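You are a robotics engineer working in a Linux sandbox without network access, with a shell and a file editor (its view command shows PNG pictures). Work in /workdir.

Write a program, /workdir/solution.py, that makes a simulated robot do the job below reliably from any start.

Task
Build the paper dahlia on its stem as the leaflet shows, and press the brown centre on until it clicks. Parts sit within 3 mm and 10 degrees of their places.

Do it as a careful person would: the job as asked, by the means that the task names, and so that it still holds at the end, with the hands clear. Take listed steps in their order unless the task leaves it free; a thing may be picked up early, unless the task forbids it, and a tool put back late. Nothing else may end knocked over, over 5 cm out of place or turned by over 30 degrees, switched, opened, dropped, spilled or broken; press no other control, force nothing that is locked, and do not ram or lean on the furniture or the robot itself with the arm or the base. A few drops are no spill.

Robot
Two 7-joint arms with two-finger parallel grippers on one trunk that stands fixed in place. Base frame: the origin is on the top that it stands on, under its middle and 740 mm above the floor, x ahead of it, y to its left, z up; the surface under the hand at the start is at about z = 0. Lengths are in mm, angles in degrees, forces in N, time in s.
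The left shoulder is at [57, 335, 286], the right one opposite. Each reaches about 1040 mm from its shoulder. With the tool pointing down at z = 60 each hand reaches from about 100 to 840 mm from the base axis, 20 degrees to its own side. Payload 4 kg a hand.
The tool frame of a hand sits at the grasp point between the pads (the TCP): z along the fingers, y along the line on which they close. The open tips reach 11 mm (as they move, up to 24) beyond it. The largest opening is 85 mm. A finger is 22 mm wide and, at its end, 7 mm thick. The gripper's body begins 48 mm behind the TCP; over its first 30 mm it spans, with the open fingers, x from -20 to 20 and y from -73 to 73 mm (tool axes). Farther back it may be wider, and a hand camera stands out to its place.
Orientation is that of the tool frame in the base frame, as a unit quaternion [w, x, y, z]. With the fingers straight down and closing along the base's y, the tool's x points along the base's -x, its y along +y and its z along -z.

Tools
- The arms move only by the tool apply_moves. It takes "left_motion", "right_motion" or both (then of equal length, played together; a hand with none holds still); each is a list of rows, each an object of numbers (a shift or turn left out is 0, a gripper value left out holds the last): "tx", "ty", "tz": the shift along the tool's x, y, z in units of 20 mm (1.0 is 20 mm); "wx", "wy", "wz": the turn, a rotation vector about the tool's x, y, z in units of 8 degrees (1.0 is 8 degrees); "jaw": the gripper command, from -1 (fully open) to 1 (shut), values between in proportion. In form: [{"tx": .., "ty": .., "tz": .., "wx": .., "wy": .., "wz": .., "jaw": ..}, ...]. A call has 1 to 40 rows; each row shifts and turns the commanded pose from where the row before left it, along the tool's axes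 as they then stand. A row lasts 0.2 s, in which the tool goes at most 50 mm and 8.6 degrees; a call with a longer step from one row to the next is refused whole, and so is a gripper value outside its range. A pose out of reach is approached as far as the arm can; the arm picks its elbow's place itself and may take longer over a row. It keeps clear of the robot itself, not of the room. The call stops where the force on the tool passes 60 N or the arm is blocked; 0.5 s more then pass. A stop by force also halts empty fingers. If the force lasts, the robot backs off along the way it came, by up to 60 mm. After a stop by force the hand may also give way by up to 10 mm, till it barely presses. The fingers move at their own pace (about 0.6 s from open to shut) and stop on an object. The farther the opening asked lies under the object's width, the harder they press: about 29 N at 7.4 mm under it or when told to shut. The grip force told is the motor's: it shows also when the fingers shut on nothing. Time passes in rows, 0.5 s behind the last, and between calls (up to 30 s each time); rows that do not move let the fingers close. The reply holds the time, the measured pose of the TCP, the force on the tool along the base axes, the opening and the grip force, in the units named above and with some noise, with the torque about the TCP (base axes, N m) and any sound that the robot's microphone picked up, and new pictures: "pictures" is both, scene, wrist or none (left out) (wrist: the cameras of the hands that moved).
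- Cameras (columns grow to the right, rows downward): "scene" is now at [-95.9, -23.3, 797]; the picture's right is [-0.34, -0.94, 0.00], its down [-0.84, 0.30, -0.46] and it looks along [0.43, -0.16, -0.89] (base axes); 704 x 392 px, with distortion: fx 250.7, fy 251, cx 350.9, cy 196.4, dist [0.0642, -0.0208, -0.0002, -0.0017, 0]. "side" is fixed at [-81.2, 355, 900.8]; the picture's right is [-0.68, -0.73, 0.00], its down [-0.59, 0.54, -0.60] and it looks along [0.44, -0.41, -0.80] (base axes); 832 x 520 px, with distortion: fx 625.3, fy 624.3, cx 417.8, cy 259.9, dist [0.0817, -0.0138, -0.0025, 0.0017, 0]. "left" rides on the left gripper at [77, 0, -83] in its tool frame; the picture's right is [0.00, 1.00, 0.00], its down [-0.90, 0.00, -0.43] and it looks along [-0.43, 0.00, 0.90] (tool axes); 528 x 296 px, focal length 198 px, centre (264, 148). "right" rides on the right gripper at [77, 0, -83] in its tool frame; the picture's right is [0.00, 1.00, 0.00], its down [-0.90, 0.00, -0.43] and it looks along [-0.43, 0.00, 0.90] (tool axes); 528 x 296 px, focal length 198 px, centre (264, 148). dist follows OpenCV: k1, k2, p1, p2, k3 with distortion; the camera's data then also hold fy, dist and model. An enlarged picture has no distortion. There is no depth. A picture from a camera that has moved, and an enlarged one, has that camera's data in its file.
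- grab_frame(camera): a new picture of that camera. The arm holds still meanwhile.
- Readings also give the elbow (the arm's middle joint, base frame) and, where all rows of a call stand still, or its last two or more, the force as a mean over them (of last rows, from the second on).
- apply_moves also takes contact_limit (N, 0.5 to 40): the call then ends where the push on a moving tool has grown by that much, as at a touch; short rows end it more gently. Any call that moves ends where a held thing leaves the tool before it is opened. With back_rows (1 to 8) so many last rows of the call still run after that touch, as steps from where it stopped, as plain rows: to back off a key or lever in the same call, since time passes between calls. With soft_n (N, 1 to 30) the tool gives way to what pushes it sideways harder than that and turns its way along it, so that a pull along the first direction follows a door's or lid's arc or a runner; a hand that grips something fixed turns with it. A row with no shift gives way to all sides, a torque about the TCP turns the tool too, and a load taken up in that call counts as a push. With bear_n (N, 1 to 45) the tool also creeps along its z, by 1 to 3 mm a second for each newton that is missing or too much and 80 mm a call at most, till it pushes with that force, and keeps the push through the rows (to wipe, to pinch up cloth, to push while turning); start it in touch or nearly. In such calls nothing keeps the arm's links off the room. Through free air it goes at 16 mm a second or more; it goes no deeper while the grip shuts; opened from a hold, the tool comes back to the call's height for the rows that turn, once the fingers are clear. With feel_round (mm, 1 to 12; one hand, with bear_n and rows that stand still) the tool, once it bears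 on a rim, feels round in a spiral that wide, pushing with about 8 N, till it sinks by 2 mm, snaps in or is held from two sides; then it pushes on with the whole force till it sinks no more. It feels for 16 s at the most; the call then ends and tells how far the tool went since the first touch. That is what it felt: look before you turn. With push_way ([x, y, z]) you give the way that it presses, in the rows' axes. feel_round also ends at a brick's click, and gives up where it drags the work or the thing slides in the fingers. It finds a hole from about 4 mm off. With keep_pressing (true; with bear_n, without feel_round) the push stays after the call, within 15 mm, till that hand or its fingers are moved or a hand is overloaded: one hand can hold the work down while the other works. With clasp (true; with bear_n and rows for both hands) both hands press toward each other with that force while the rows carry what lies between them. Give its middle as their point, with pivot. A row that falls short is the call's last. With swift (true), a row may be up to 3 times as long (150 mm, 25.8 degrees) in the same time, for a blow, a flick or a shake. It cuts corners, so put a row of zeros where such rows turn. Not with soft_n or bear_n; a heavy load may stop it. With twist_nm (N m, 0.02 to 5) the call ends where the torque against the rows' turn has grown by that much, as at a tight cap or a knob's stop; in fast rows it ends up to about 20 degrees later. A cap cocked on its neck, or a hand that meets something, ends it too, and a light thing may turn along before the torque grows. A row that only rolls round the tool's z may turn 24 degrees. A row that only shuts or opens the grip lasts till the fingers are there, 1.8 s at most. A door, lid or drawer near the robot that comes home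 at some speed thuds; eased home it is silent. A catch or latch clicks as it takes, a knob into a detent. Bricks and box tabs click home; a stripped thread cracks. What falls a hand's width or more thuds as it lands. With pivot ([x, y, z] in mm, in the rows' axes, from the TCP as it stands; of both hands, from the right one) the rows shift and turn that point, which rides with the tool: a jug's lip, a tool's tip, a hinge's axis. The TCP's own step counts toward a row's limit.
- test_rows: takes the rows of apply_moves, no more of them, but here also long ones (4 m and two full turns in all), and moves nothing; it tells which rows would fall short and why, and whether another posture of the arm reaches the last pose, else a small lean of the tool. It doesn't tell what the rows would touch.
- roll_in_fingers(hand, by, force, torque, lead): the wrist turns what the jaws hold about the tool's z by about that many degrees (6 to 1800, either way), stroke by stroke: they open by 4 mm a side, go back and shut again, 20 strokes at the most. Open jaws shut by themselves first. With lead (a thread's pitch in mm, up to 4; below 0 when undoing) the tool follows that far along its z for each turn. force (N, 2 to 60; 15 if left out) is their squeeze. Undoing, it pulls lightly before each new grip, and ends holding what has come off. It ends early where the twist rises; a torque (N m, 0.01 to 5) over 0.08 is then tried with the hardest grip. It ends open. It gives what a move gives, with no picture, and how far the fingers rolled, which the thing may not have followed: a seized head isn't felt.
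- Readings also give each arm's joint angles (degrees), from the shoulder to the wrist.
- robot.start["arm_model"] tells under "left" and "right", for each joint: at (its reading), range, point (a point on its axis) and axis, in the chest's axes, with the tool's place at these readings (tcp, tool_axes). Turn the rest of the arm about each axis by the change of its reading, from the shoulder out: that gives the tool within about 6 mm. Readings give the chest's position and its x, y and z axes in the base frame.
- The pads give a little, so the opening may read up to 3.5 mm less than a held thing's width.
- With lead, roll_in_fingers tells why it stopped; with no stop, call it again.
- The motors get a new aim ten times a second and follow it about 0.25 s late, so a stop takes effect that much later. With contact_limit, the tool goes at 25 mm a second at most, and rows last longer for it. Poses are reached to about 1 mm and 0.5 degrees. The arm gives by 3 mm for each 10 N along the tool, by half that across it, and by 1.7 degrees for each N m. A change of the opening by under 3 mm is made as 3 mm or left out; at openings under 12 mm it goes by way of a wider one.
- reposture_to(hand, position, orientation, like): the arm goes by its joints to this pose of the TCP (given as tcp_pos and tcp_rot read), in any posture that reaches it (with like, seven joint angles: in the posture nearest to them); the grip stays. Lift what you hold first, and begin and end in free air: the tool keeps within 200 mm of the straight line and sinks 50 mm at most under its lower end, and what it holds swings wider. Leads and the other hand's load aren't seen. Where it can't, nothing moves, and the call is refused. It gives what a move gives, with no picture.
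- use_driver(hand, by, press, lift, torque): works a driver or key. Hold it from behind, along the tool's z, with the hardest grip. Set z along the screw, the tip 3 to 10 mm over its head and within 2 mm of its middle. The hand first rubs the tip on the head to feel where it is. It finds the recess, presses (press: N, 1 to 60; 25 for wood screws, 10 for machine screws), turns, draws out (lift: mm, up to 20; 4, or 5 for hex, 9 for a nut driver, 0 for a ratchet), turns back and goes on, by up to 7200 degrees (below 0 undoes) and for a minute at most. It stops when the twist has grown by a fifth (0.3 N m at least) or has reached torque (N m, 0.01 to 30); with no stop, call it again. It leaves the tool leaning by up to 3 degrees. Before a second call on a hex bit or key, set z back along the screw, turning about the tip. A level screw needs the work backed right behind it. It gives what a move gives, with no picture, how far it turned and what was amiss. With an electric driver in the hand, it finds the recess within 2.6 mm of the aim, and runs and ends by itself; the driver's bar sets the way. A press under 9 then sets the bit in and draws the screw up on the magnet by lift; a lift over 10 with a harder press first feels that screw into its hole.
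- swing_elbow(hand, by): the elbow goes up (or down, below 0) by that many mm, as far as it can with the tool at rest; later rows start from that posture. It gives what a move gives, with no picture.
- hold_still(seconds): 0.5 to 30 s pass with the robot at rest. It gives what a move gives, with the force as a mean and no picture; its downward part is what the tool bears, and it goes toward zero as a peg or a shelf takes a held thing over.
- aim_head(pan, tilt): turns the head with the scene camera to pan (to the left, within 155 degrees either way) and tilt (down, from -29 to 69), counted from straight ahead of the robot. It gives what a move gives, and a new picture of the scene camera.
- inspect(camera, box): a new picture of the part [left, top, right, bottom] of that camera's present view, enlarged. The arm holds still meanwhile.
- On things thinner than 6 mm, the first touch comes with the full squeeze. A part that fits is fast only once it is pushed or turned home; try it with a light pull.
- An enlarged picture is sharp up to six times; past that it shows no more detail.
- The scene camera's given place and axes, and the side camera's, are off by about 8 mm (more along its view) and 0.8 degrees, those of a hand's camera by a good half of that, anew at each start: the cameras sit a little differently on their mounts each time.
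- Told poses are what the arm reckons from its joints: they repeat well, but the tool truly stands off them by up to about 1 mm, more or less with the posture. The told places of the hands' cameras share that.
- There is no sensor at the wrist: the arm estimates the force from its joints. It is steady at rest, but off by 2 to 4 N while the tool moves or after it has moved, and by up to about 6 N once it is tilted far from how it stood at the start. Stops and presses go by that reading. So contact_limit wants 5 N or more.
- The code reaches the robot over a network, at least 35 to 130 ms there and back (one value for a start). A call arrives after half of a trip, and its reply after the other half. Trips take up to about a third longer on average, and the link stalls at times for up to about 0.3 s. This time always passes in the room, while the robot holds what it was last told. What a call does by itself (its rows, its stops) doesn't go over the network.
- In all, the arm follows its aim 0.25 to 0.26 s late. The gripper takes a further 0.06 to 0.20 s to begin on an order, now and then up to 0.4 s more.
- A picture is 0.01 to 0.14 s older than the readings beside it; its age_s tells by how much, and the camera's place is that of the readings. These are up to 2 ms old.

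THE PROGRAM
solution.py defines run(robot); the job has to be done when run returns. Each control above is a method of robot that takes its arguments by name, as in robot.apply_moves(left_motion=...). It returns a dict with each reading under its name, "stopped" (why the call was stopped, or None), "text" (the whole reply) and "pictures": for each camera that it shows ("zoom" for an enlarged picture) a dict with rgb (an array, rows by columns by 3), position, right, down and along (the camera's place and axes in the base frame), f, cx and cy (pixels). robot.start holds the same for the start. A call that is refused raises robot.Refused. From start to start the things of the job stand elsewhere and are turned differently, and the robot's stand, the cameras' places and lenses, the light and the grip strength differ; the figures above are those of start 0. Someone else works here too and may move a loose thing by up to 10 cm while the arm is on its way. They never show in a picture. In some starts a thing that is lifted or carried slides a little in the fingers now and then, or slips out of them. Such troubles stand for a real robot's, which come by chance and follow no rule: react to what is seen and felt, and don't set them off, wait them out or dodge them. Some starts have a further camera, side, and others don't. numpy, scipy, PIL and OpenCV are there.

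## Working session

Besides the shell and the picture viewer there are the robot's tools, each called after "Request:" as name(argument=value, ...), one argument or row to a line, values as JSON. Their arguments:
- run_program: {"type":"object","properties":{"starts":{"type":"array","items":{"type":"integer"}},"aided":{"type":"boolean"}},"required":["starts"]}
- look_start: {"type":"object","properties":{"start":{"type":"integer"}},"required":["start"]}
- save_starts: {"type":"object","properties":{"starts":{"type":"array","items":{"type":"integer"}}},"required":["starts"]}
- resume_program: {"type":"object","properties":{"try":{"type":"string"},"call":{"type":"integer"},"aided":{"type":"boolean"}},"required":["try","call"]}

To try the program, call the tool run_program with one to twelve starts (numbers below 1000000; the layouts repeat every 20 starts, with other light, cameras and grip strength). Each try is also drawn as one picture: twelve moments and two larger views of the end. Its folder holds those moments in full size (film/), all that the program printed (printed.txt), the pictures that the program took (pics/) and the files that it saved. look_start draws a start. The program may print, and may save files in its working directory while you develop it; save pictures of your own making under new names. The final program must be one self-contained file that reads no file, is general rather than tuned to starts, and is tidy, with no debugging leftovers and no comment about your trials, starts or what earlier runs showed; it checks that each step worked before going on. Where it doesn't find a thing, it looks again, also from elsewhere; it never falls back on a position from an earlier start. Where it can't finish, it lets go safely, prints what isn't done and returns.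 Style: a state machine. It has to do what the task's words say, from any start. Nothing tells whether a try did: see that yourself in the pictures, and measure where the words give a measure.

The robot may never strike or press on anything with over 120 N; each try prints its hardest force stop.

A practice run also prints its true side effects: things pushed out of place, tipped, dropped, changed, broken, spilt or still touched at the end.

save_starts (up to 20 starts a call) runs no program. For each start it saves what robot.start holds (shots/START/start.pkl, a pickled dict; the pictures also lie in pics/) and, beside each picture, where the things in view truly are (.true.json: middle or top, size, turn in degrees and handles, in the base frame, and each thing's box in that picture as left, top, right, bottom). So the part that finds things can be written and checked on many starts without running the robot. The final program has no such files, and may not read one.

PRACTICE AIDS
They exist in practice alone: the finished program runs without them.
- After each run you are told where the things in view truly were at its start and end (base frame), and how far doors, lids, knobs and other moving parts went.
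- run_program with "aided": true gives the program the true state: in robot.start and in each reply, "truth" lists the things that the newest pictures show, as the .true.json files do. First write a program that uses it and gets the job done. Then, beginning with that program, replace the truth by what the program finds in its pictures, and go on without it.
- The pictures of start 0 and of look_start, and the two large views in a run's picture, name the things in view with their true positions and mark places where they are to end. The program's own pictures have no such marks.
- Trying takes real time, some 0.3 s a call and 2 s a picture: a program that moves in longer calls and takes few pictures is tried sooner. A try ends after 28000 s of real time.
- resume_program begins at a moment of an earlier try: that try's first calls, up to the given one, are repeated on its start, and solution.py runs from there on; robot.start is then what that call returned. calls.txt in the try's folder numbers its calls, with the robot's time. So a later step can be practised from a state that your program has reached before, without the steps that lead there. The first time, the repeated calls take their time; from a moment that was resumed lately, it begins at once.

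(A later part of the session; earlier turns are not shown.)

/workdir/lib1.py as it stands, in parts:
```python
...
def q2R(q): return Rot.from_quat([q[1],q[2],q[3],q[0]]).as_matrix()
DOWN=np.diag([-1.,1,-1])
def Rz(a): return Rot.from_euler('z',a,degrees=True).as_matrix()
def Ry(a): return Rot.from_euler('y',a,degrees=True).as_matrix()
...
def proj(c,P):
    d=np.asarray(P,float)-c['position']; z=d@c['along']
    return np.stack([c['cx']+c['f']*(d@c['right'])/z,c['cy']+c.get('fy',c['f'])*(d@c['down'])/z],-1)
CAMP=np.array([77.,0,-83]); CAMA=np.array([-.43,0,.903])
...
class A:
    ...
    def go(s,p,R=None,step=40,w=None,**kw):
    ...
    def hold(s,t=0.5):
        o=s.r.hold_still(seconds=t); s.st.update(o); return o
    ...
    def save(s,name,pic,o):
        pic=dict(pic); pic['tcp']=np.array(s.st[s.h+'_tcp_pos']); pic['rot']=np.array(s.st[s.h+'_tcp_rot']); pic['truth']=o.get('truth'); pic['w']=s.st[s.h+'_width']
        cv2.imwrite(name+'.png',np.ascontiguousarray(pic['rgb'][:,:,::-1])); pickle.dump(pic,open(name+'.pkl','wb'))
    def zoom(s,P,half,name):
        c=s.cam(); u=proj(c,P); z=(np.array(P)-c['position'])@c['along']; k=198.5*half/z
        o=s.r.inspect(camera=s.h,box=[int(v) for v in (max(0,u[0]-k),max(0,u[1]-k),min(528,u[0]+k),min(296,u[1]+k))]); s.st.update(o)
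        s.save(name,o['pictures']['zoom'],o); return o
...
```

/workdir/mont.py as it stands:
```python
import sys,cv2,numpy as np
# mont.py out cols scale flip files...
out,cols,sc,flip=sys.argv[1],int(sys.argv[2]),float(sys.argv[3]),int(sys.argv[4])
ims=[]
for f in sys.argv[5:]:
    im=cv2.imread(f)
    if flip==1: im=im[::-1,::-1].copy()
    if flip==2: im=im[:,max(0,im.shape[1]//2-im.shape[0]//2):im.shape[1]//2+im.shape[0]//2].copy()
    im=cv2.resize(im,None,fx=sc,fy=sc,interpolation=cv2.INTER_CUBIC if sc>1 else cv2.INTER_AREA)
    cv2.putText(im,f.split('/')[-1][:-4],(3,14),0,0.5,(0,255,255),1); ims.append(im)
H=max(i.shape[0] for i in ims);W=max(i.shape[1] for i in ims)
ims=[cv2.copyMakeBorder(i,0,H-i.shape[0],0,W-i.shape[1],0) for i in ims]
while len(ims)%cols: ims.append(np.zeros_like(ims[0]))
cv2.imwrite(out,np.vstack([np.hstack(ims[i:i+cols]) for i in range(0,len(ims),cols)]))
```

```bash
cd /workdir; R=$(ls -d runs/* | tail -1); cut -c1-330 $R/printed.txt | sed "s/{'name': 'dahlia stem stand', 'centre': \[315.0, -25.0, 86.0\], 'yaw': -90.0, 'tilt': 0, 'foot_top_z': \[9.0, 164.0\]}/S ok/" | grep -v "^fine"; python3 mont.py pics/a.png 6 1 2 $R/[356]_*.png
```

```text
{'stopped': None, 'text': 'right hand would fall short: row 2, 3 (row 2: joint 4 at its end (1 is at the shoulder); short by 88.0 mm and 0.0 degrees; no clear posture reaches the last pose from here; it does with the tool turned by [-14.0, 4.0, 0.0] degrees about the base axes)', 'right hand would fall short': 'row 2, 3 (row 2: 
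right hand would fall short: row 1, 2 (row 1: the arm would meet the robot's body; short by 46.0 mm and 0.0 degrees; no clear posture reaches the last pose from here; it does with the tool turned by [-21.0, 21.0, 0.0] degrees about the base axes)
down right t 12.4 cmd [ 265. -187.   37.] [264.7, -187.5, 37.4] F [-1.0, -0.3, 2.1] w 26.4 0.0  []
jaw 10 right t 13.3 cmd [ 265. -187.   37.] [265.5, -187.6, 37.5] F [-0.6, -0.1, 1.6] w 19.1 36.6  []
{'name': 'calyx', 'centre': [316.0, -25.0, 174.0], 'yaw': -150.0, 'tilt': 2, 'foot_top_z': [166.0, 181.0]}
!! right t 35.8 cmd [314.9 -25.2 122. ] [314.9, -25.2, 122.0] F [-0.2, -0.8, 2.0] w 19.1 37.2 stopped in row 12 (right hand): the force on the tool change []
seat right t 35.8 cmd [314.9 -25.2 122. ] [314.9, -25.2, 122.0] F [-0.2, -0.8, 2.0] w 19.1 37.2 stopped in row 12 (right hand): the force on the tool change []
{'name': 'calyx', 'centre': [315.0, -24.0, 99.0], 'yaw': -150.0, 'tilt': 1, 'foot_top_z': [93.0, 106.0]} S ok
jaw 26 right t 36.8 cmd [314.9 -25.2 122. ] [315.9, -25.1, 122.2] F [0.1, -0.4, 2.3] w 26.1 0.1  []
{'name': 'calyx', 'centre': [315.0, -25.0, 99.0], 'yaw': -149.0, 'tilt': 0, 'foot_top_z': [94.0, 104.0]} S ok
down left t 52.8 cmd [415. 155.  37.] [415.6, 154.7, 37.7] F [-0.1, -0.5, 2.9] w 26.4 0.1  []
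jaw 10 left t 54.1 cmd [415. 155.  37.] [415.7, 154.4, 37.6] F [-1.5, -0.8, 4.3] w 19.1 31.8  []
{'name': 'largest petal ring', 'centre': [314.0, -28.0, 176.0], 'yaw': -88.0, 'tilt': 0, 'foot_top_z': [169.0, 183.0]}
!! left t 75.4 cmd [314.4 -24.7 132.5] [314.4, -24.7, 132.5] F [-0.3, -0.6, 2.6] w 18.8 30.2 stopped in row 6 (left hand): the force on the tool changed  []
seat left t 75.4 cmd [314.4 -24.7 132.5] [314.4, -24.7, 132.5] F [-0.3, -0.6, 2.6] w 18.8 30.2 stopped in row 6 (left hand): the force on the tool changed  []
{'name': 'largest petal ring', 'centre': [315.0, -28.0, 111.0], 'yaw': -85.0, 'tilt': 0, 'foot_top_z': [104.0, 117.0]} S ok
jaw 26 left t 76.4 cmd [314.4 -24.7 132.5] [314.4, -24.7, 132.5] F [-0.2, -1.1, 2.5] w 25.5 0.1  []
{'name': 'largest petal ring', 'centre': [315.0, -28.0, 111.0], 'yaw': -85.0, 'tilt': 0, 'foot_top_z': [104.0, 117.0]} S ok
!! right t 91.8 cmd [ 455.5 -207.    38.5] [455.5, -207.0, 38.5] F [-1.5, 0.0, 0.1] w 26.1 0.1 stopped in row 8 (right hand): the force on the tool changed []
down right t 91.8 cmd [ 455.5 -207.    38.5] [455.5, -207.0, 38.5] F [-1.5, 0.0, 0.1] w 26.1 0.1 stopped in row 8 (right hand): the force on the tool changed []
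jaw 10 right t 93.0 cmd [ 455.5 -207.    38.5] [455.5, -206.9, 38.6] F [-1.3, 0.1, -0.2] w 19.1 36.4  []
{'name': 'large petal ring', 'centre': [314.0, -26.0, 180.0], 'yaw': -90.0, 'tilt': 0, 'foot_top_z': [169.0, 192.0]}
!! right t 108.7 cmd [315.6 -25.6 143.2] [315.6, -25.6, 143.2] F [0.1, 0.2, 1.8] w 18.8 34.5 stopped in row 39 (right hand): the force on the tool change []
seat right t 108.7 cmd [315.6 -25.6 143.2] [315.6, -25.6, 143.2] F [0.1, 0.2, 1.8] w 18.8 34.5 stopped in row 39 (right hand): the force on the tool change []
{'name': 'large petal ring', 'centre': [315.0, -27.0, 125.0], 'yaw': -94.0, 'tilt': 0, 'foot_top_z': [114.0, 136.0]} S ok
jaw 26 right t 109.7 cmd [315.6 -25.6 143.2] [315.7, -25.6, 143.4] F [0.1, 0.1, 1.9] w 25.5 0.1  []
{'name': 'large petal ring', 'centre': [315.0, -27.0, 125.0], 'yaw': -95.0, 'tilt': 0, 'foot_top_z': [114.0, 136.0]} S ok
!! right t 131.1 cmd [245.  319.6  39.2] [245.0, 319.6, 39.2] F [-0.4, 0.6, 2.8] w 25.5 0.0 stopped in row 8 (right hand): the force on the tool changed []
down right t 131.1 cmd [245.  319.6  39.2] [245.0, 319.6, 39.2] F [-0.4, 0.6, 2.8] w 25.5 0.0 stopped in row 8 (right hand): the force on the tool changed []
jaw 10 right t 132.2 cmd [245.  319.6  39.2] [245.0, 319.5, 39.2] F [-0.3, 0.6, 1.8] w 19.1 32.7  []
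{'name': 'medium petal ring', 'centre': [316.0, -24.0, 184.0], 'yaw': -29.0, 'tilt': 0, 'foot_top_z': [169.0, 199.0]}
!! right t 148.0 cmd [314.9 -25.4 154.4] [314.9, -25.4, 154.4] F [-0.6, -1.1, 1.0] w 18.8 30.8 stopped in row 33 (right hand): the force on the tool change []
seat right t 148.0 cmd [314.9 -25.4 154.4] [314.9, -25.4, 154.4] F [-0.6, -1.1, 1.0] w 18.8 30.8 stopped in row 33 (right hand): the force on the tool change []
{'name': 'medium petal ring', 'centre': [316.0, -24.0, 139.0], 'yaw': -25.0, 'tilt': 1, 'foot_top_z': [123.0, 155.0]} S ok
jaw 26 right t 149.2 cmd [314.9 -25.4 154.4] [315.8, -25.2, 154.3] F [0.1, -0.7, 0.4] w 25.5 0.1  []
{'name': 'medium petal ring', 'centre': [316.0, -25.0, 139.0], 'yaw': -24.0, 'tilt': 0, 'foot_top_z': [124.0, 153.0]} S ok
!! left t 165.5 cmd [234.4 113.5  39.2] [234.4, 113.5, 39.2] F [0.8, 0.1, 1.7] w 25.5 0.0 stopped in row 8 (left hand): the force on the tool changed  []
down left t 165.5 cmd [234.4 113.5  39.2] [234.4, 113.5, 39.2] F [0.8, 0.1, 1.7] w 25.5 0.0 stopped in row 8 (left hand): the force on the tool changed  []
jaw 10 left t 166.5 cmd [234.4 113.5  39.2] [234.4, 113.6, 39.3] F [0.7, 0.1, 1.3] w 19.1 34.8  []
{'name': 'small petal ring', 'centre': [315.0, -26.0, 186.0], 'yaw': -30.0, 'tilt': 0, 'foot_top_z': [169.0, 202.0]}
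seat left t 181.2 cmd [315.  -25.  161.2] [315.8, -24.8, 163.8] F [0.0, 1.4, 2.0] w 19.1 34.7  []
{'name': 'small petal ring', 'centre': [315.0, -25.0, 150.0], 'yaw': -30.0, 'tilt': 0, 'foot_top_z': [134.0, 166.0]} S ok
jaw 26 left t 182.3 cmd [315.  -25.  161.2] [314.9, -25.1, 163.4] F [0.8, 0.8, 2.6] w 25.5 0.1  []
{'name': 'small petal ring', 'centre': [315.0, -25.0, 150.0], 'yaw': -30.0, 'tilt': 0, 'foot_top_z': [134.0, 166.0]} S ok
!! left t 200.3 cmd [ 239.9 -317.3   50.8] [239.9, -317.3, 50.8] F [0.6, 0.5, 2.3] w 22.0 0.0 stopped in row 12 (left hand): the force on the tool changed []
inside left t 200.3 cmd [ 239.9 -317.3   50.8] [239.9, -317.3, 50.8] F [0.6, 0.5, 2.3] w 22.0 0.0 stopped in row 12 (left hand): the force on the tool changed []
jaw 60 left t 202.3 cmd [ 240. -317.   69.] [240.0, -316.4, 68.5] F [-0.7, -0.2, 0.3] w 60.0 0.0  []
down left t 207.6 cmd [ 240. -317.   42.] [239.6, -317.0, 41.7] F [-0.1, -0.9, 0.6] w 60.0 0.1  []
jaw 52 left t 208.7 cmd [ 240. -317.   42.] [239.7, -317.0, 41.6] F [-0.1, -0.8, 0.8] w 51.9 0.0  []
jaw 48 left t 210.0 cmd [ 240. -317.   42.] [239.7, -317.0, 41.6] F [0.2, -0.8, 0.9] w 48.4 1.0  []
jaw 45 left t 210.9 cmd [ 240. -317.   42.] [239.7, -317.0, 41.9] F [0.4, -1.0, 1.4] w 48.1 10.3  []
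{'name': 'stamen ring', 'centre': [315.0, -25.0, 181.0], 'yaw': -126.0, 'tilt': 1, 'foot_top_z': [169.0, 193.0]}
seat left t 222.7 cmd [315.  -25.  173.7] [315.3, -25.3, 176.0] F [-1.1, 0.9, 6.6] w 48.1 9.8  []
{'name': 'stamen ring', 'centre': [316.0, -25.0, 156.0], 'yaw': -126.0, 'tilt': 0, 'foot_top_z': [144.0, 168.0]} S ok
jaw 54 left t 224.2 cmd [315.  -25.  173.7] [315.3, -25.2, 175.9] F [-1.0, -0.1, 0.5] w 53.6 0.1  []
{'name': 'stamen ring', 'centre': [315.0, -25.0, 156.0], 'yaw': -126.0, 'tilt': 0, 'foot_top_z': [144.0, 168.0]} S ok
down left t 239.9 cmd [477. 304.  46.] [476.8, 304.1, 45.1] F [0.5, -0.3, 0.7] w 35.7 0.1  []
jaw 15 left t 241.5 cmd [477. 304.  46.] [476.8, 304.2, 45.0] F [0.3, 0.3, 0.8] w 24.1 41.6  []
{'name': 'flower centre', 'centre': [315.0, -25.0, 183.0], 'yaw': -37.0, 'tilt': 0, 'foot_top_z': [169.0, 196.0]}
!! left t 255.9 cmd [315.1 -25.  191.7] [315.1, -25.0, 191.7] F [0.0, -0.4, 2.2] w 24.1 40.7 stopped in row 13 (left hand): the force on the tool changed []
seat left t 255.9 cmd [315.1 -25.  191.7] [315.1, -25.0, 191.7] F [0.0, -0.4, 2.2] w 24.1 40.7 stopped in row 13 (left hand): the force on the tool changed []
{'name': 'flower centre', 'centre': [315.0, -25.0, 170.0], 'yaw': -37.0, 'tilt': 0, 'foot_top_z': [156.0, 183.0]} S ok
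bear 10 left t 257.6 cmd [315.3 -25.2 191.6] [315.3, -25.2, 191.6] F [-0.8, 1.2, 10.0] w 24.1 41.6  []
['chest position: [-0.1, -0.1, 285.7]', 'chest axes: [[1.0, 0.0, 0.0001], [0.0, 1.0, 0.0], [-0.0001, 0.0, 1.0]]', 'head pan, tilt: [5.0, 61.2]'] ['stopped', 'text', 'time', 'left_tcp_pos', 'left_tcp_rot', 'left_ft_force', 'left_mean force', 'left_ft_torque', 'left_width', 'left_grasp_force', 'left_joint angles', 'left_elbow', 'r
{'name': 'flower centre', 'centre': [315.0, -25.0, 169.0], 'yaw': -37.0, 'tilt': 0, 'foot_top_z': [156.0, 183.0]} S ok
bear 15 left t 259.2 cmd [315.3 -25.3 191.5] [315.3, -25.3, 191.5] F [-1.8, 3.6, 15.0] w 24.1 41.5  []
['chest position: [-0.1, -0.1, 285.7]', 'chest axes: [[1.0, 0.0, 0.0001], [0.0, 1.0, 0.0], [-0.0001, 0.0, 1.0]]', 'head pan, tilt: [5.0, 61.2]'] ['stopped', 'text', 'time', 'left_tcp_pos', 'left_tcp_rot', 'left_ft_force', 'left_mean force', 'left_ft_torque', 'left_width', 'left_grasp_force', 'left_joint angles', 'left_elbow', 'r
{'name': 'flower centre', 'centre': [315.0, -25.0, 169.0], 'yaw': -37.0, 'tilt': 0, 'foot_top_z': [156.0, 183.0]} S ok
bear 20 left t 260.9 cmd [315.2 -24.9 190.6] [315.2, -24.9, 190.6] F [-2.0, 3.8, 19.4] w 24.1 41.4  ['heard: snap']
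['chest axes: [[1.0, 0.0, 0.0002], [0.0, 1.0, 0.0], [-0.0002, 0.0, 1.0]]', 'head pan, tilt: [5.0, 61.2]', 'heard: snap'] ['stopped', 'text', 'time', 'left_tcp_pos', 'left_tcp_rot', 'left_ft_force', 'left_mean force', 'left_ft_torque', 'left_width', 'left_grasp_force', 'left_joint angles', 'left_elbow', 'right_tcp_pos', 'right_tc
{'name': 'flower centre', 'centre': [315.0, -25.0, 168.0], 'yaw': -37.0, 'tilt': 0, 'foot_top_z': [155.0, 182.0]} S ok
bear 25 left t 262.5 cmd [315.2 -25.1 190.6] [315.2, -25.1, 190.6] F [-2.4, 6.4, 26.2] w 24.1 41.8  []
['chest position: [-0.2, -0.1, 285.7]', 'chest axes: [[1.0, 0.0, 0.0003], [0.0, 1.0, 0.0], [-0.0003, 0.0, 1.0]]', 'head pan, tilt: [5.0, 61.2]'] ['stopped', 'text', 'time', 'left_tcp_pos', 'left_tcp_rot', 'left_ft_force', 'left_mean force', 'left_ft_torque', 'left_width', 'left_grasp_force', 'left_joint angles', 'left_elbow', 'r
{'name': 'flower centre', 'centre': [315.0, -25.0, 168.0], 'yaw': -37.0, 'tilt': 0, 'foot_top_z': [155.0, 182.0]} S ok
bear 30 left t 264.2 cmd [315.2 -25.2 190.5] [315.2, -25.2, 190.5] F [-2.8, 7.1, 30.3] w 24.1 41.4  []
['chest position: [-0.2, -0.1, 285.7]', 'chest axes: [[1.0, 0.0, 0.0003], [0.0, 1.0, -0.0001], [-0.0003, 0.0001, 1.0]]', 'head pan, tilt: [5.0, 61.2]'] ['stopped', 'text', 'time', 'left_tcp_pos', 'left_tcp_rot', 'left_ft_force', 'left_mean force', 'left_ft_torque', 'left_width', 'left_grasp_force', 'left_joint angles', 'left_elb
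{'name': 'flower centre', 'centre': [315.0, -25.0, 168.0], 'yaw': -36.0, 'tilt': 0, 'foot_top_z': [155.0, 182.0]} S ok
jaw 30 left t 266.3 cmd [315.2 -25.2 190.5] [315.0, -24.8, 191.0] F [1.5, -0.7, 2.7] w 30.4 0.0  []
!! left t 267.7 cmd [314.8 -24.4 226.5] [314.8, -24.4, 226.5] F [0.5, 0.1, 1.3] w 30.4 0.1  []
{'name': 'flower centre', 'centre': [315.0, -25.0, 168.0], 'yaw': -36.0, 'tilt': 0, 'foot_top_z': [155.0, 182.0]} S ok
jaw 5 left t 271.1 cmd [380. 250. 260.] [380.7, 250.1, 260.4] F [1.0, -1.1, -0.4] w 5.2 0.0  []
!! left t 279.1 cmd [315.9  47.6  47. ] [315.9, 47.6, 47.0] F [1.6, 2.4, 0.6] w 5.2 0.0 stopped in row 13 (left hand): the force on the tool changed []
push left t 279.1 cmd [315.9  47.6  47. ] [315.9, 47.6, 47.0] F [1.6, 2.4, 0.6] w 5.2 0.0 stopped in row 13 (left hand): the force on the tool changed []
S ok
```

View /workdir/pics/a.png

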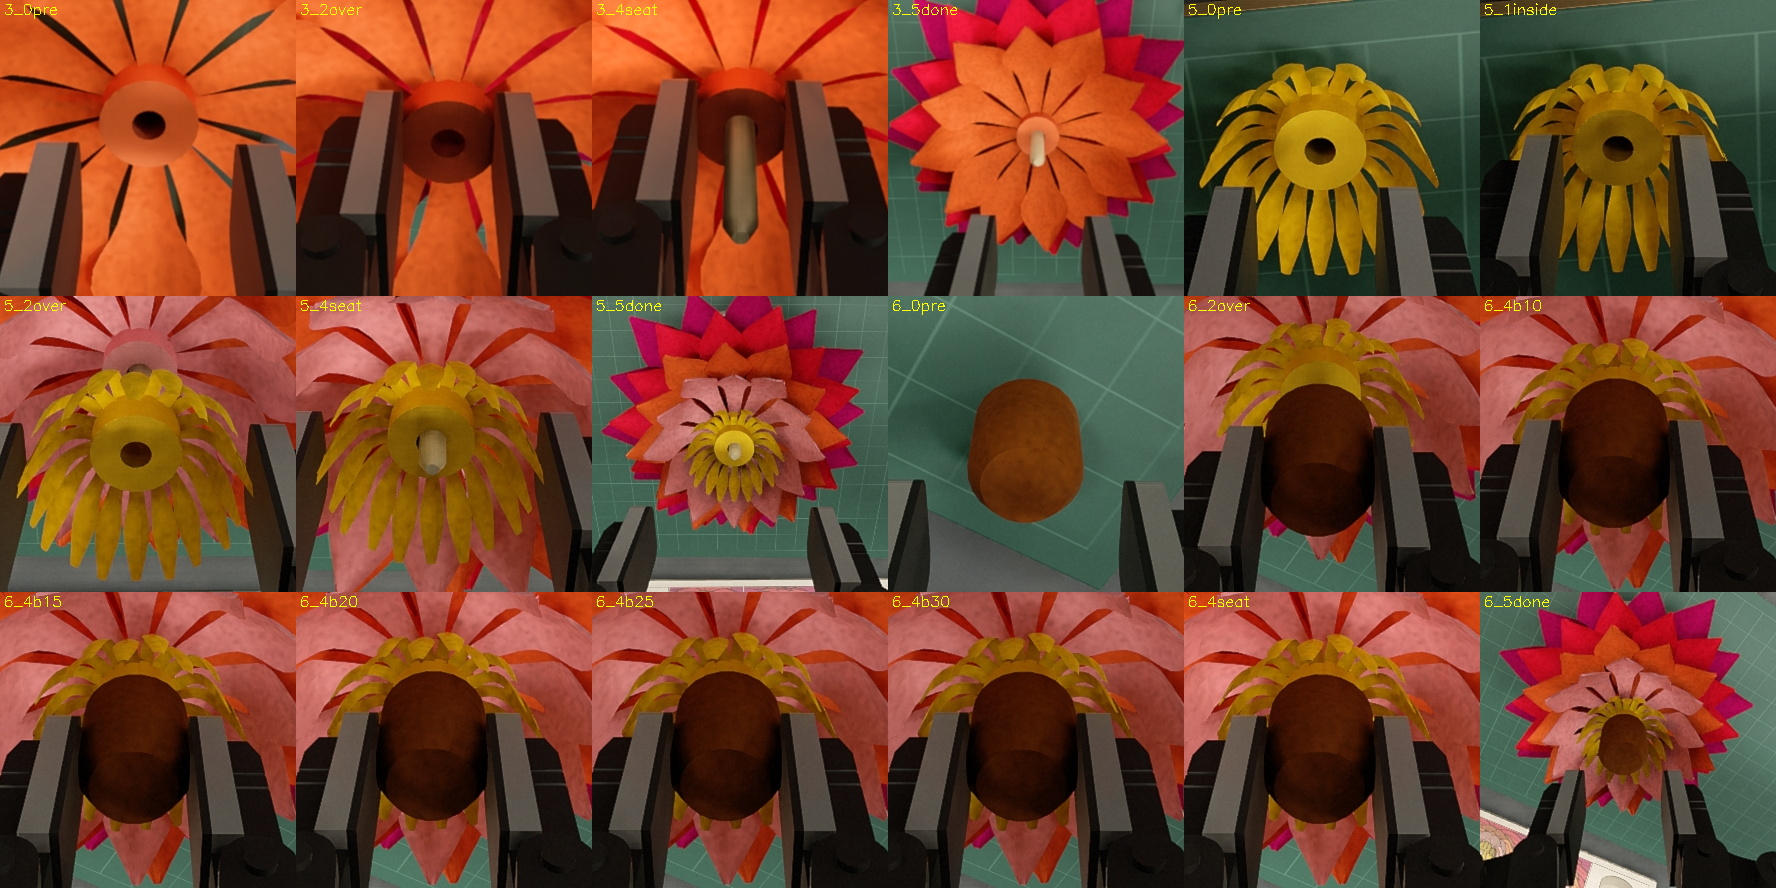

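View /workdir/pics/a.png

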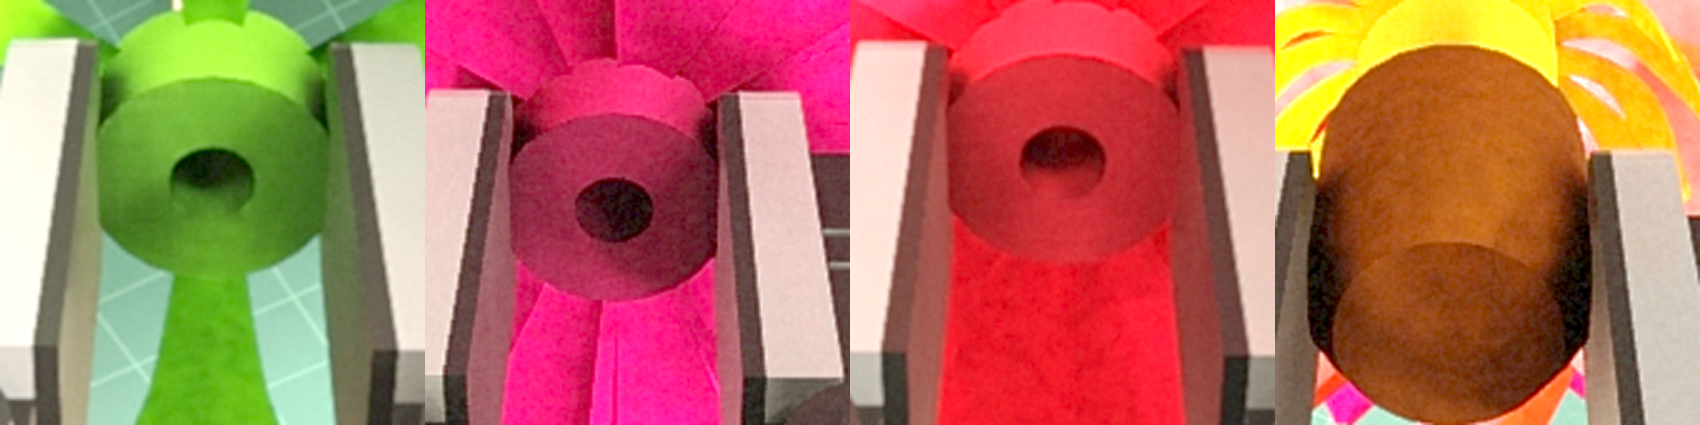

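```bash
cd /workdir; cat > chk.py <<'E'
import pickle,glob,numpy as np
from lib1 import *
for s in range(0,20,4):
    st=pickle.load(open(f'shots/{s}/start.pkl','rb'))
    for h in ('left','right'):
        c=st['pictures'][h]; R=q2R(st[h+'_tcp_rot'])
        print(s,h,np.round(R.T@(c['position']-st[h+'_tcp_pos']),2),np.round(R.T@c['along'],4),np.round(R.T@c['right'],4))
for f in sorted(glob.glob('runs/009_start6/[0-5]_[025]*.pkl')):
    c=pickle.load(open(f,'rb')); R=q2R(c['rot'])
    print(f,np.round(R.T@(c['position']-c['tcp']),2),np.round(R.T@c['along'],4),np.round(R.T@c['right'],4))
E
python3 chk.py
cat lib1.py > solution.py; cat >> solution.py <<'E'
def run(robot):
    st=dict(robot.start); L=A(robot,'left',st); Rr=A(robot,'right',st)
    T={t['name']:t for t in robot.start['truth']}
    S=np.array(T['dahlia stem stand']['centre'],float)
    park={L:([400,500,420],Rz(70)@DOWN),Rr:([400,-500,420],Rz(-70)@DOWN)}
    for a in (L,Rr): a.go(*park[a]); print(st[a.h+'_joint angles'],st[a.h+'_elbow'])
    o=robot.aim_head(pan=0,tilt=60); L.save('scene',o['pictures']['scene'],o)
    c=o['pictures']['scene']
    for k,y in enumerate((300,-40,-380)):
        u=proj(c,[350,y,0]); s=c['f']*0.3
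        o=robot.inspect(camera='scene',box=[int(u[0]-s),int(u[1]-s),int(u[0]+s),int(u[1]+s)]); L.save(f'scene{k}',o['pictures']['zoom'],o)
    tip=np.array([S[0],S[1],164.])
    for a,sg in ((L,1),(Rr,-1)):
        for k,(th,off) in enumerate([(30,(10,0,150)),(30,(0,0,40)),(-10,(0,0,40)),(-10,(50,0,60)),(30,(0,60,60)),(30,(0,-60,60)),(75,(0,0,40)),(120,(0,0,40)),(120,(50,0,100)),(170,(0,0,40))]):
            R=Rz(sg*th)@DOWN
            a.go(tip-R@np.array(off,float),R); a.hold()
            a.zoom(tip-[0,0,60 if k==0 else 25],110 if k==0 else 35,f'cal_{a.h}_{k}')
            print(k,st[a.h+'_joint angles'],st[a.h+'_elbow'])
        a.go(a.p+[0,0,80],Rz(sg*90)@DOWN)
        for n,t in T.items():
            if n.startswith('dahlia'): continue
            c=np.array(t['centre'],float)
            if (c[1]>S[1])!=(sg>0): continue
            half=max(t['size'])/2+10
            for k,(th,tilt,d) in enumerate([(90,10,240),(90,-12,200),(150,-20,200),(30,-20,200),(90,0,150)]):
                R=Rz(sg*th)@Ry(tilt)@DOWN
                p=c-R@(CAMP+d*np.array([-.43,0,.903] if k<4 else [-.3,0,.95]))
                a.go([a.p[0],a.p[1],max(a.p[2],225)]); a.go([p[0],p[1],max(p[2],225)],R); a.go(p,R); a.hold()
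                a.zoom(c,half if k<4 else 22,f"obj_{n.split()[0]}_{a.h}_{k}")
        a.go([a.p[0],a.p[1],260]); a.go(*park[a])
E
```

```text
0 left [ 76.87  -1.2  -83.35] [-4.309e-01 -5.000e-04  9.023e-01] [-0.001  1.    -0.   ]
0 right [ 76.4   0.4 -82.2] [-4.307e-01 -5.000e-04  9.024e-01] [-8.e-04  1.e+00  1.e-04]
4 left [ 75.77   0.   -83.25] [-0.4315 -0.0025  0.9021] [-6.0e-04  1.0e+00  2.5e-03]
4 right [ 77.54   0.4  -82.26] [-0.4296 -0.0019  0.903 ] [-4.e-04  1.e+00  2.e-03]
8 left [ 76.3  -0.7 -83.2] [-4.316e-01 -9.000e-04  9.020e-01] [2.0e-04 1.0e+00 1.1e-03]
8 right [ 77.03   0.95 -82.35] [-4.318e-01 -6.000e-04  9.020e-01] [3.e-04 1.e+00 7.e-04]
12 left [ 76.57  -0.8  -83.25] [-4.297e-01  8.000e-04  9.029e-01] [ 1.2e-03  1.0e+00 -4.0e-04]
12 right [ 76.84   0.65 -82.55] [-0.4288  0.0014  0.9034] [ 2.3e-03  1.0e+00 -4.0e-04]
16 left [ 77.5    0.45 -83.5 ] [-0.4303 -0.0011  0.9027] [-9.e-04  1.e+00  8.e-04]
16 right [ 76.7   -0.75 -82.3 ] [-4.307e-01 -5.000e-04  9.025e-01] [0.0012 1.     0.0012]
runs/009_start6/0_0pre.pkl [ 7.594e+01 -3.000e-02 -8.220e+01] [-4.307e-01 -1.000e-04  9.026e-01] [8.e-04 1.e+00 7.e-04]
runs/009_start6/0_2over.pkl [ 75.83  -0.19 -82.29] [-0.4292  0.0013  0.9033] [ 1.9e-03  1.0e+00 -5.0e-04]
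runs/009_start6/0_5done.pkl [ 75.93  -0.53 -82.35] [-4.295e-01  8.000e-04  9.031e-01] [2.1e-03 1.0e+00 2.0e-04]
runs/009_start6/1_0pre.pkl [ 77.3    1.18 -82.85] [-4.315e-01 -4.000e-04  9.022e-01] [0.e+00 1.e+00 4.e-04]
runs/009_start6/1_2over.pkl [ 77.22   0.97 -82.56] [-0.4318  0.0015  0.902 ] [ 0.0015  1.     -0.001 ]
runs/009_start6/1_5done.pkl [ 77.12   1.14 -82.56] [-0.4312  0.0013  0.9023] [ 1.9e-03  1.0e+00 -6.0e-04]
runs/009_start6/2_0pre.pkl [ 76.02  -0.5  -82.3 ] [-0.4299  0.0018  0.9029] [ 2.2e-03  1.0e+00 -9.0e-04]
runs/009_start6/2_2over.pkl [ 76.11  -0.43 -82.01] [-0.4311  0.002   0.9023] [ 0.0026  1.     -0.0011]
runs/009_start6/2_5done.pkl [ 75.97  -0.47 -81.91] [-0.4311  0.0026  0.9023] [ 0.0025  1.     -0.0017]
runs/009_start6/3_0pre.pkl [ 76.66  -0.87 -82.08] [-0.4314  0.0012  0.9022] [ 2.5e-03  1.0e+00 -2.0e-04]
runs/009_start6/3_2over.pkl [ 75.97  -0.62 -82.21] [-0.4301  0.001   0.9028] [ 1.2e-03  1.0e+00 -6.0e-04]
runs/009_start6/3_5done.pkl [ 7.637e+01 -5.000e-02 -8.241e+01] [-0.4307  0.      0.9024] [9.e-04 1.e+00 4.e-04]
runs/009_start6/4_0pre.pkl [ 77.28   1.23 -82.37] [-4.316e-01  5.000e-04  9.021e-01] [ 1.e-04  1.e+00 -5.e-04]
runs/009_start6/4_2over.pkl [ 77.11   0.8  -82.61] [-0.4304  0.0018  0.9026] [ 0.0018  1.     -0.0011]
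runs/009_start6/4_5done.pkl [ 76.96   1.1  -82.41] [-4.309e-01  2.000e-04  9.024e-01] [1.3e-03 1.0e+00 3.0e-04]
runs/009_start6/5_0pre.pkl [ 77.42   0.79 -82.76] [-4.294e-01  2.000e-04  9.032e-01] [1.5000e-03 1.0001e+00 3.0000e-04]
runs/009_start6/5_2over.pkl [ 77.47   0.75 -82.25] [-0.4311  0.0014  0.9023] [ 1.7e-03  1.0e+00 -7.0e-04]
runs/009_start6/5_5done.pkl [ 77.7    0.54 -82.6 ] [-0.4299  0.0012  0.9029] [ 2.e-03  1.e+00 -4.e-04]
```

Request:
run_program(
  starts=[7,11],
  aided=true,
)

```text
start 7: the program ran to its end; ended at 293 s after 247 calls; force stops 0; side effects: none; picture: runs/010_start7/film.png
truly, at the start (base frame, mm): calyx middle [275.0, -206.0, 14.0], turned -164.0 degrees; largest petal ring middle [415.0, 152.0, 16.0], turned -90.0 degrees; large petal ring middle [422.0, -237.0, 20.0], turned -90.0 degrees; medium petal ring middle [241.0, 344.0, 24.0], turned 127.0 degrees; small petal ring middle [229.0, 179.0, 25.0], turned 144.0 degrees; stamen ring middle [225.0, -371.0, 21.0], turned -105.0 degrees; flower centre middle [449.0, 274.0, 23.0], turned -54.0 degrees; dahlia leaflet middle [629.0, -10.0, 133.0], turned -91.0 degrees; dahlia project board middle [360.0, -25.0, 5.0], turned -90.0 degrees; dahlia stem stand middle [315.0, -25.0, 86.0], turned -90.0 degrees
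truly, at the end (base frame, mm): calyx middle [275.0, -206.0, 14.0], turned -164.0 degrees; largest petal ring middle [415.0, 152.0, 16.0], turned -90.0 degrees; large petal ring middle [422.0, -237.0, 20.0], turned -90.0 degrees; medium petal ring middle [241.0, 344.0, 24.0], turned 127.0 degrees; small petal ring middle [229.0, 179.0, 25.0], turned 144.0 degrees; stamen ring middle [225.0, -371.0, 21.0], turned -105.0 degrees; flower centre middle [449.0, 274.0, 23.0], turned -54.0 degrees
[-29.8, 9.3, -3.4, 75.4, 0.3, 95.3, 136.4] [115.9, 368.0, 700.9]
[-52.7, 11.8, -33.9, 74.8, 6.6, 95.4, 129.9] [105.1, -399.1, 698.0]
0 [27.1, 22.3, -38.2, 82.4, 13.6, 80.1, 84.3] [202.0, 264.9, 677.0]
1 [29.4, 27.9, -36.2, 96.1, 18.0, 62.1, 78.8] [232.1, 241.1, 658.9]
2 [23.2, 30.9, -46.9, 96.1, 24.5, 63.9, 113.2] [258.0, 253.1, 649.0]
3 [21.8, 34.0, -46.2, 86.7, 25.3, 70.2, 118.5] [278.0, 251.1, 637.0]
4 [33.8, 33.7, -35.3, 82.4, 19.8, 70.0, 78.8] [255.1, 207.0, 638.1]
5 [22.7, 19.0, -39.5, 105.0, 13.6, 60.7, 82.7] [186.0, 284.9, 685.1]
6 [35.5, 25.7, -26.7, 96.7, 12.8, 60.4, 38.8] [210.1, 231.1, 666.1]
7 [42.9, 24.3, -15.9, 96.8, 7.5, 60.0, -1.2] [189.1, 216.8, 669.9]
8 [39.9, 14.4, -17.1, 98.9, 4.6, 67.4, 1.8] [141.9, 268.1, 694.2]
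9 [49.5, 23.6, -6.7, 96.9, 3.1, 59.9, -47.1] [172.9, 205.9, 672.0]
!! left t 91.1 cmd [204.1 323.1 224.7] [204.1, 323.1, 224.7] F [0.8, -0.5, -0.7] w 85.2 0.0  []
!! left t 100.8 cmd [241.4 376.5 119.4] [241.4, 376.5, 119.4] F [-0.9, 0.0, -1.9] w 85.2 0.1  []
0 [7.0, 22.4, -59.7, 89.1, 19.6, 80.0, 81.7] [214.8, -320.1, 677.0]
1 [11.7, 28.6, -54.8, 103.3, 26.1, 61.9, 74.1] [254.1, -297.8, 657.8]
2 [6.9, 33.7, -65.4, 103.0, 33.5, 65.7, 106.8] [287.9, -311.9, 639.1]
3 [6.6, 36.6, -64.3, 93.6, 34.2, 72.1, 112.6] [305.9, -311.1, 627.2]
4 [0.1, 20.1, -61.9, 110.7, 20.3, 61.2, 79.6] [198.8, -339.1, 683.0]
5 [18.5, 34.3, -53.3, 90.1, 28.7, 70.5, 73.3] [282.9, -264.1, 636.1]
6 [19.0, 24.6, -43.0, 103.3, 19.2, 59.9, 35.6] [223.9, -281.1, 670.1]
7 [26.8, 22.0, -31.3, 103.5, 13.3, 58.4, -3.3] [200.1, -266.0, 677.0]
8 [20.5, 11.0, -33.3, 104.9, 6.6, 66.3, 4.1] [134.1, -309.0, 700.2]
9 [33.4, 20.5, -22.0, 103.8, 8.9, 57.6, -48.9] [183.9, -255.1, 681.2]
!! right t 270.4 cmd [ 223.9 -341.7  145.7] [223.9, -341.7, 145.7] F [-0.6, -0.9, 1.4] w 85.2 0.0  []
!! right t 282.3 cmd [ 199.  -350.2  225.7] [199.0, -350.2, 225.7] F [0.2, -2.0, 0.5] w 85.2 0.2  []
!! right t 283.1 cmd [ 199.  -350.2  225.7] [199.0, -350.2, 225.7] F [0.2, -1.9, 0.5] w 85.2 0.0  []
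!! right t 288.6 cmd [ 224.9 -402.9  137.6] [224.9, -402.9, 137.6] F [-0.3, 0.1, 1.5] w 85.2 0.0  []

start 11: the program ran to its end; ended at 311 s after 247 calls; force stops 0; side effects: none; picture: runs/010_start11/film.png
truly, at the start (base frame, mm): calyx middle [246.0, -233.0, 14.0], turned -11.0 degrees; largest petal ring middle [427.0, 112.0, 16.0], turned -173.0 degrees; large petal ring middle [452.0, -247.0, 20.0], turned 180.0 degrees; medium petal ring middle [235.0, 305.0, 21.0], turned 179.0 degrees; small petal ring middle [203.0, 88.0, 23.0], turned -163.0 degrees; stamen ring middle [229.0, -368.0, 21.0], turned -89.0 degrees; flower centre middle [373.0, 248.0, 23.0], turned 175.0 degrees; dahlia leaflet middle [638.0, -64.0, 133.0], turned -92.0 degrees; dahlia stem stand middle [315.0, -75.0, 86.0], turned -90.0 degrees; dahlia project board middle [360.0, -75.0, 5.0], turned -90.0 degrees
truly, at the end (base frame, mm): calyx middle [246.0, -233.0, 14.0], turned -11.0 degrees; largest petal ring middle [427.0, 112.0, 16.0], turned -173.0 degrees; large petal ring middle [452.0, -247.0, 20.0], turned 180.0 degrees; medium petal ring middle [235.0, 305.0, 21.0], turned 179.0 degrees; small petal ring middle [203.0, 88.0, 23.0], turned -163.0 degrees; stamen ring middle [229.0, -368.0, 21.0], turned -89.0 degrees; flower centre middle [373.0, 248.0, 23.0], turned 175.0 degrees
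[-21.2, 9.0, 7.2, 75.8, -1.3, 95.1, 138.0] [120.1, 359.1, 701.1]
[-75.0, 21.9, -74.3, 74.1, 21.2, 98.9, 115.3] [89.0, -478.1, 679.0]
0 [37.8, 26.5, -30.7, 74.7, 13.4, 82.2, 82.6] [209.9, 221.9, 664.0]
1 [39.8, 31.0, -28.0, 88.5, 15.7, 64.3, 78.9] [228.2, 198.1, 648.0]
2 [33.9, 33.6, -38.4, 88.1, 22.3, 66.1, 113.4] [254.1, 208.0, 639.0]
3 [32.3, 36.6, -37.9, 78.5, 22.9, 72.4, 118.6] [272.9, 203.0, 626.0]
4 [43.1, 37.8, -27.8, 72.6, 17.4, 73.8, 79.6] [250.9, 160.0, 620.1]
5 [35.0, 23.1, -31.2, 97.5, 13.2, 63.2, 80.1] [196.0, 242.1, 673.9]
6 [46.5, 29.6, -17.5, 88.5, 9.8, 63.5, 38.9] [206.0, 183.8, 653.0]
7 [53.0, 28.4, -7.0, 89.1, 3.7, 62.6, -0.8] [184.0, 174.0, 656.0]
8 [51.4, 18.9, -7.9, 92.1, 2.7, 69.1, 0.2] [148.9, 228.1, 683.9]
9 [59.3, 28.1, 2.6, 89.3, -1.4, 62.7, -46.1] [166.1, 162.0, 657.1]
!! left t 98.3 cmd [198.3 284.2 207.5] [198.3, 284.2, 207.5] F [0.3, 0.3, -1.9] w 85.1 0.0  []
!! left t 104.4 cmd [234.8 337.6 138.2] [234.8, 337.6, 138.2] F [-1.1, 0.3, -1.0] w 85.1 0.1  []
0 [-9.6, 20.4, -71.8, 95.2, 19.9, 78.9, 85.1] [198.1, -363.0, 682.0]
1 [-1.2, 27.0, -64.0, 109.4, 28.0, 61.1, 75.6] [245.9, -343.2, 663.0]
2 [-5.7, 34.3, -75.8, 109.3, 36.7, 66.3, 106.2] [289.9, -363.0, 637.1]
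3 [-5.1, 37.2, -74.0, 99.9, 37.7, 72.5, 112.0] [308.3, -362.1, 625.1]
4 [-18.7, 18.7, -75.0, 116.2, 21.0, 60.4, 83.7] [179.1, -381.0, 686.1]
5 [7.4, 32.3, -61.1, 97.2, 30.3, 68.7, 73.7] [278.9, -309.9, 644.9]
6 [5.3, 22.2, -52.5, 109.7, 20.9, 58.1, 38.0] [214.0, -323.8, 676.9]
7 [13.3, 18.9, -40.4, 109.7, 14.5, 56.6, -0.1] [190.0, -305.9, 684.9]
8 [3.7, 6.5, -42.4, 110.1, 4.8, 65.3, 12.1] [103.9, -334.0, 704.1]
9 [19.3, 17.2, -32.1, 110.0, 10.8, 55.8, -46.1] [177.0, -296.0, 689.0]
!! right t 230.2 cmd [ 208.8 -210.9  142.9] [208.8, -210.9, 142.9] F [1.2, -2.1, 0.4] w 85.1 0.0  []
!! right t 236.5 cmd [ 248.2 -265.1   99.9] [248.2, -265.1, 99.9] F [1.9, -1.5, 0.1] w 85.1 0.0  []
!! right t 281.2 cmd [ 229.5 -339.   134.3] [229.5, -339.0, 134.3] F [0.1, -2.8, 0.8] w 85.1 0.0  []
!! right t 296.1 cmd [ 199.  -346.9  224.9] [199.0, -346.9, 224.9] F [0.3, -2.0, -0.2] w 85.1 0.1  []
!! right t 296.9 cmd [ 199.2 -346.8  225. ] [199.2, -346.8, 225.0] F [0.3, -2.0, -0.3] w 85.1 0.0  []
!! right t 306.2 cmd [ 229.4 -399.2  127.2] [229.4, -399.2, 127.2] F [1.4, -2.1, 1.8] w 85.1 0.0  []
```

```bash
cd /workdir; R=runs/010_start11; python3 mont.py pics/a.png 5 0.65 0 $R/cal_left_?.png $R/scene*.png $R/obj_medium*_[014].png $R/obj_small*_[024].png;
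```

```text
(no output)
```

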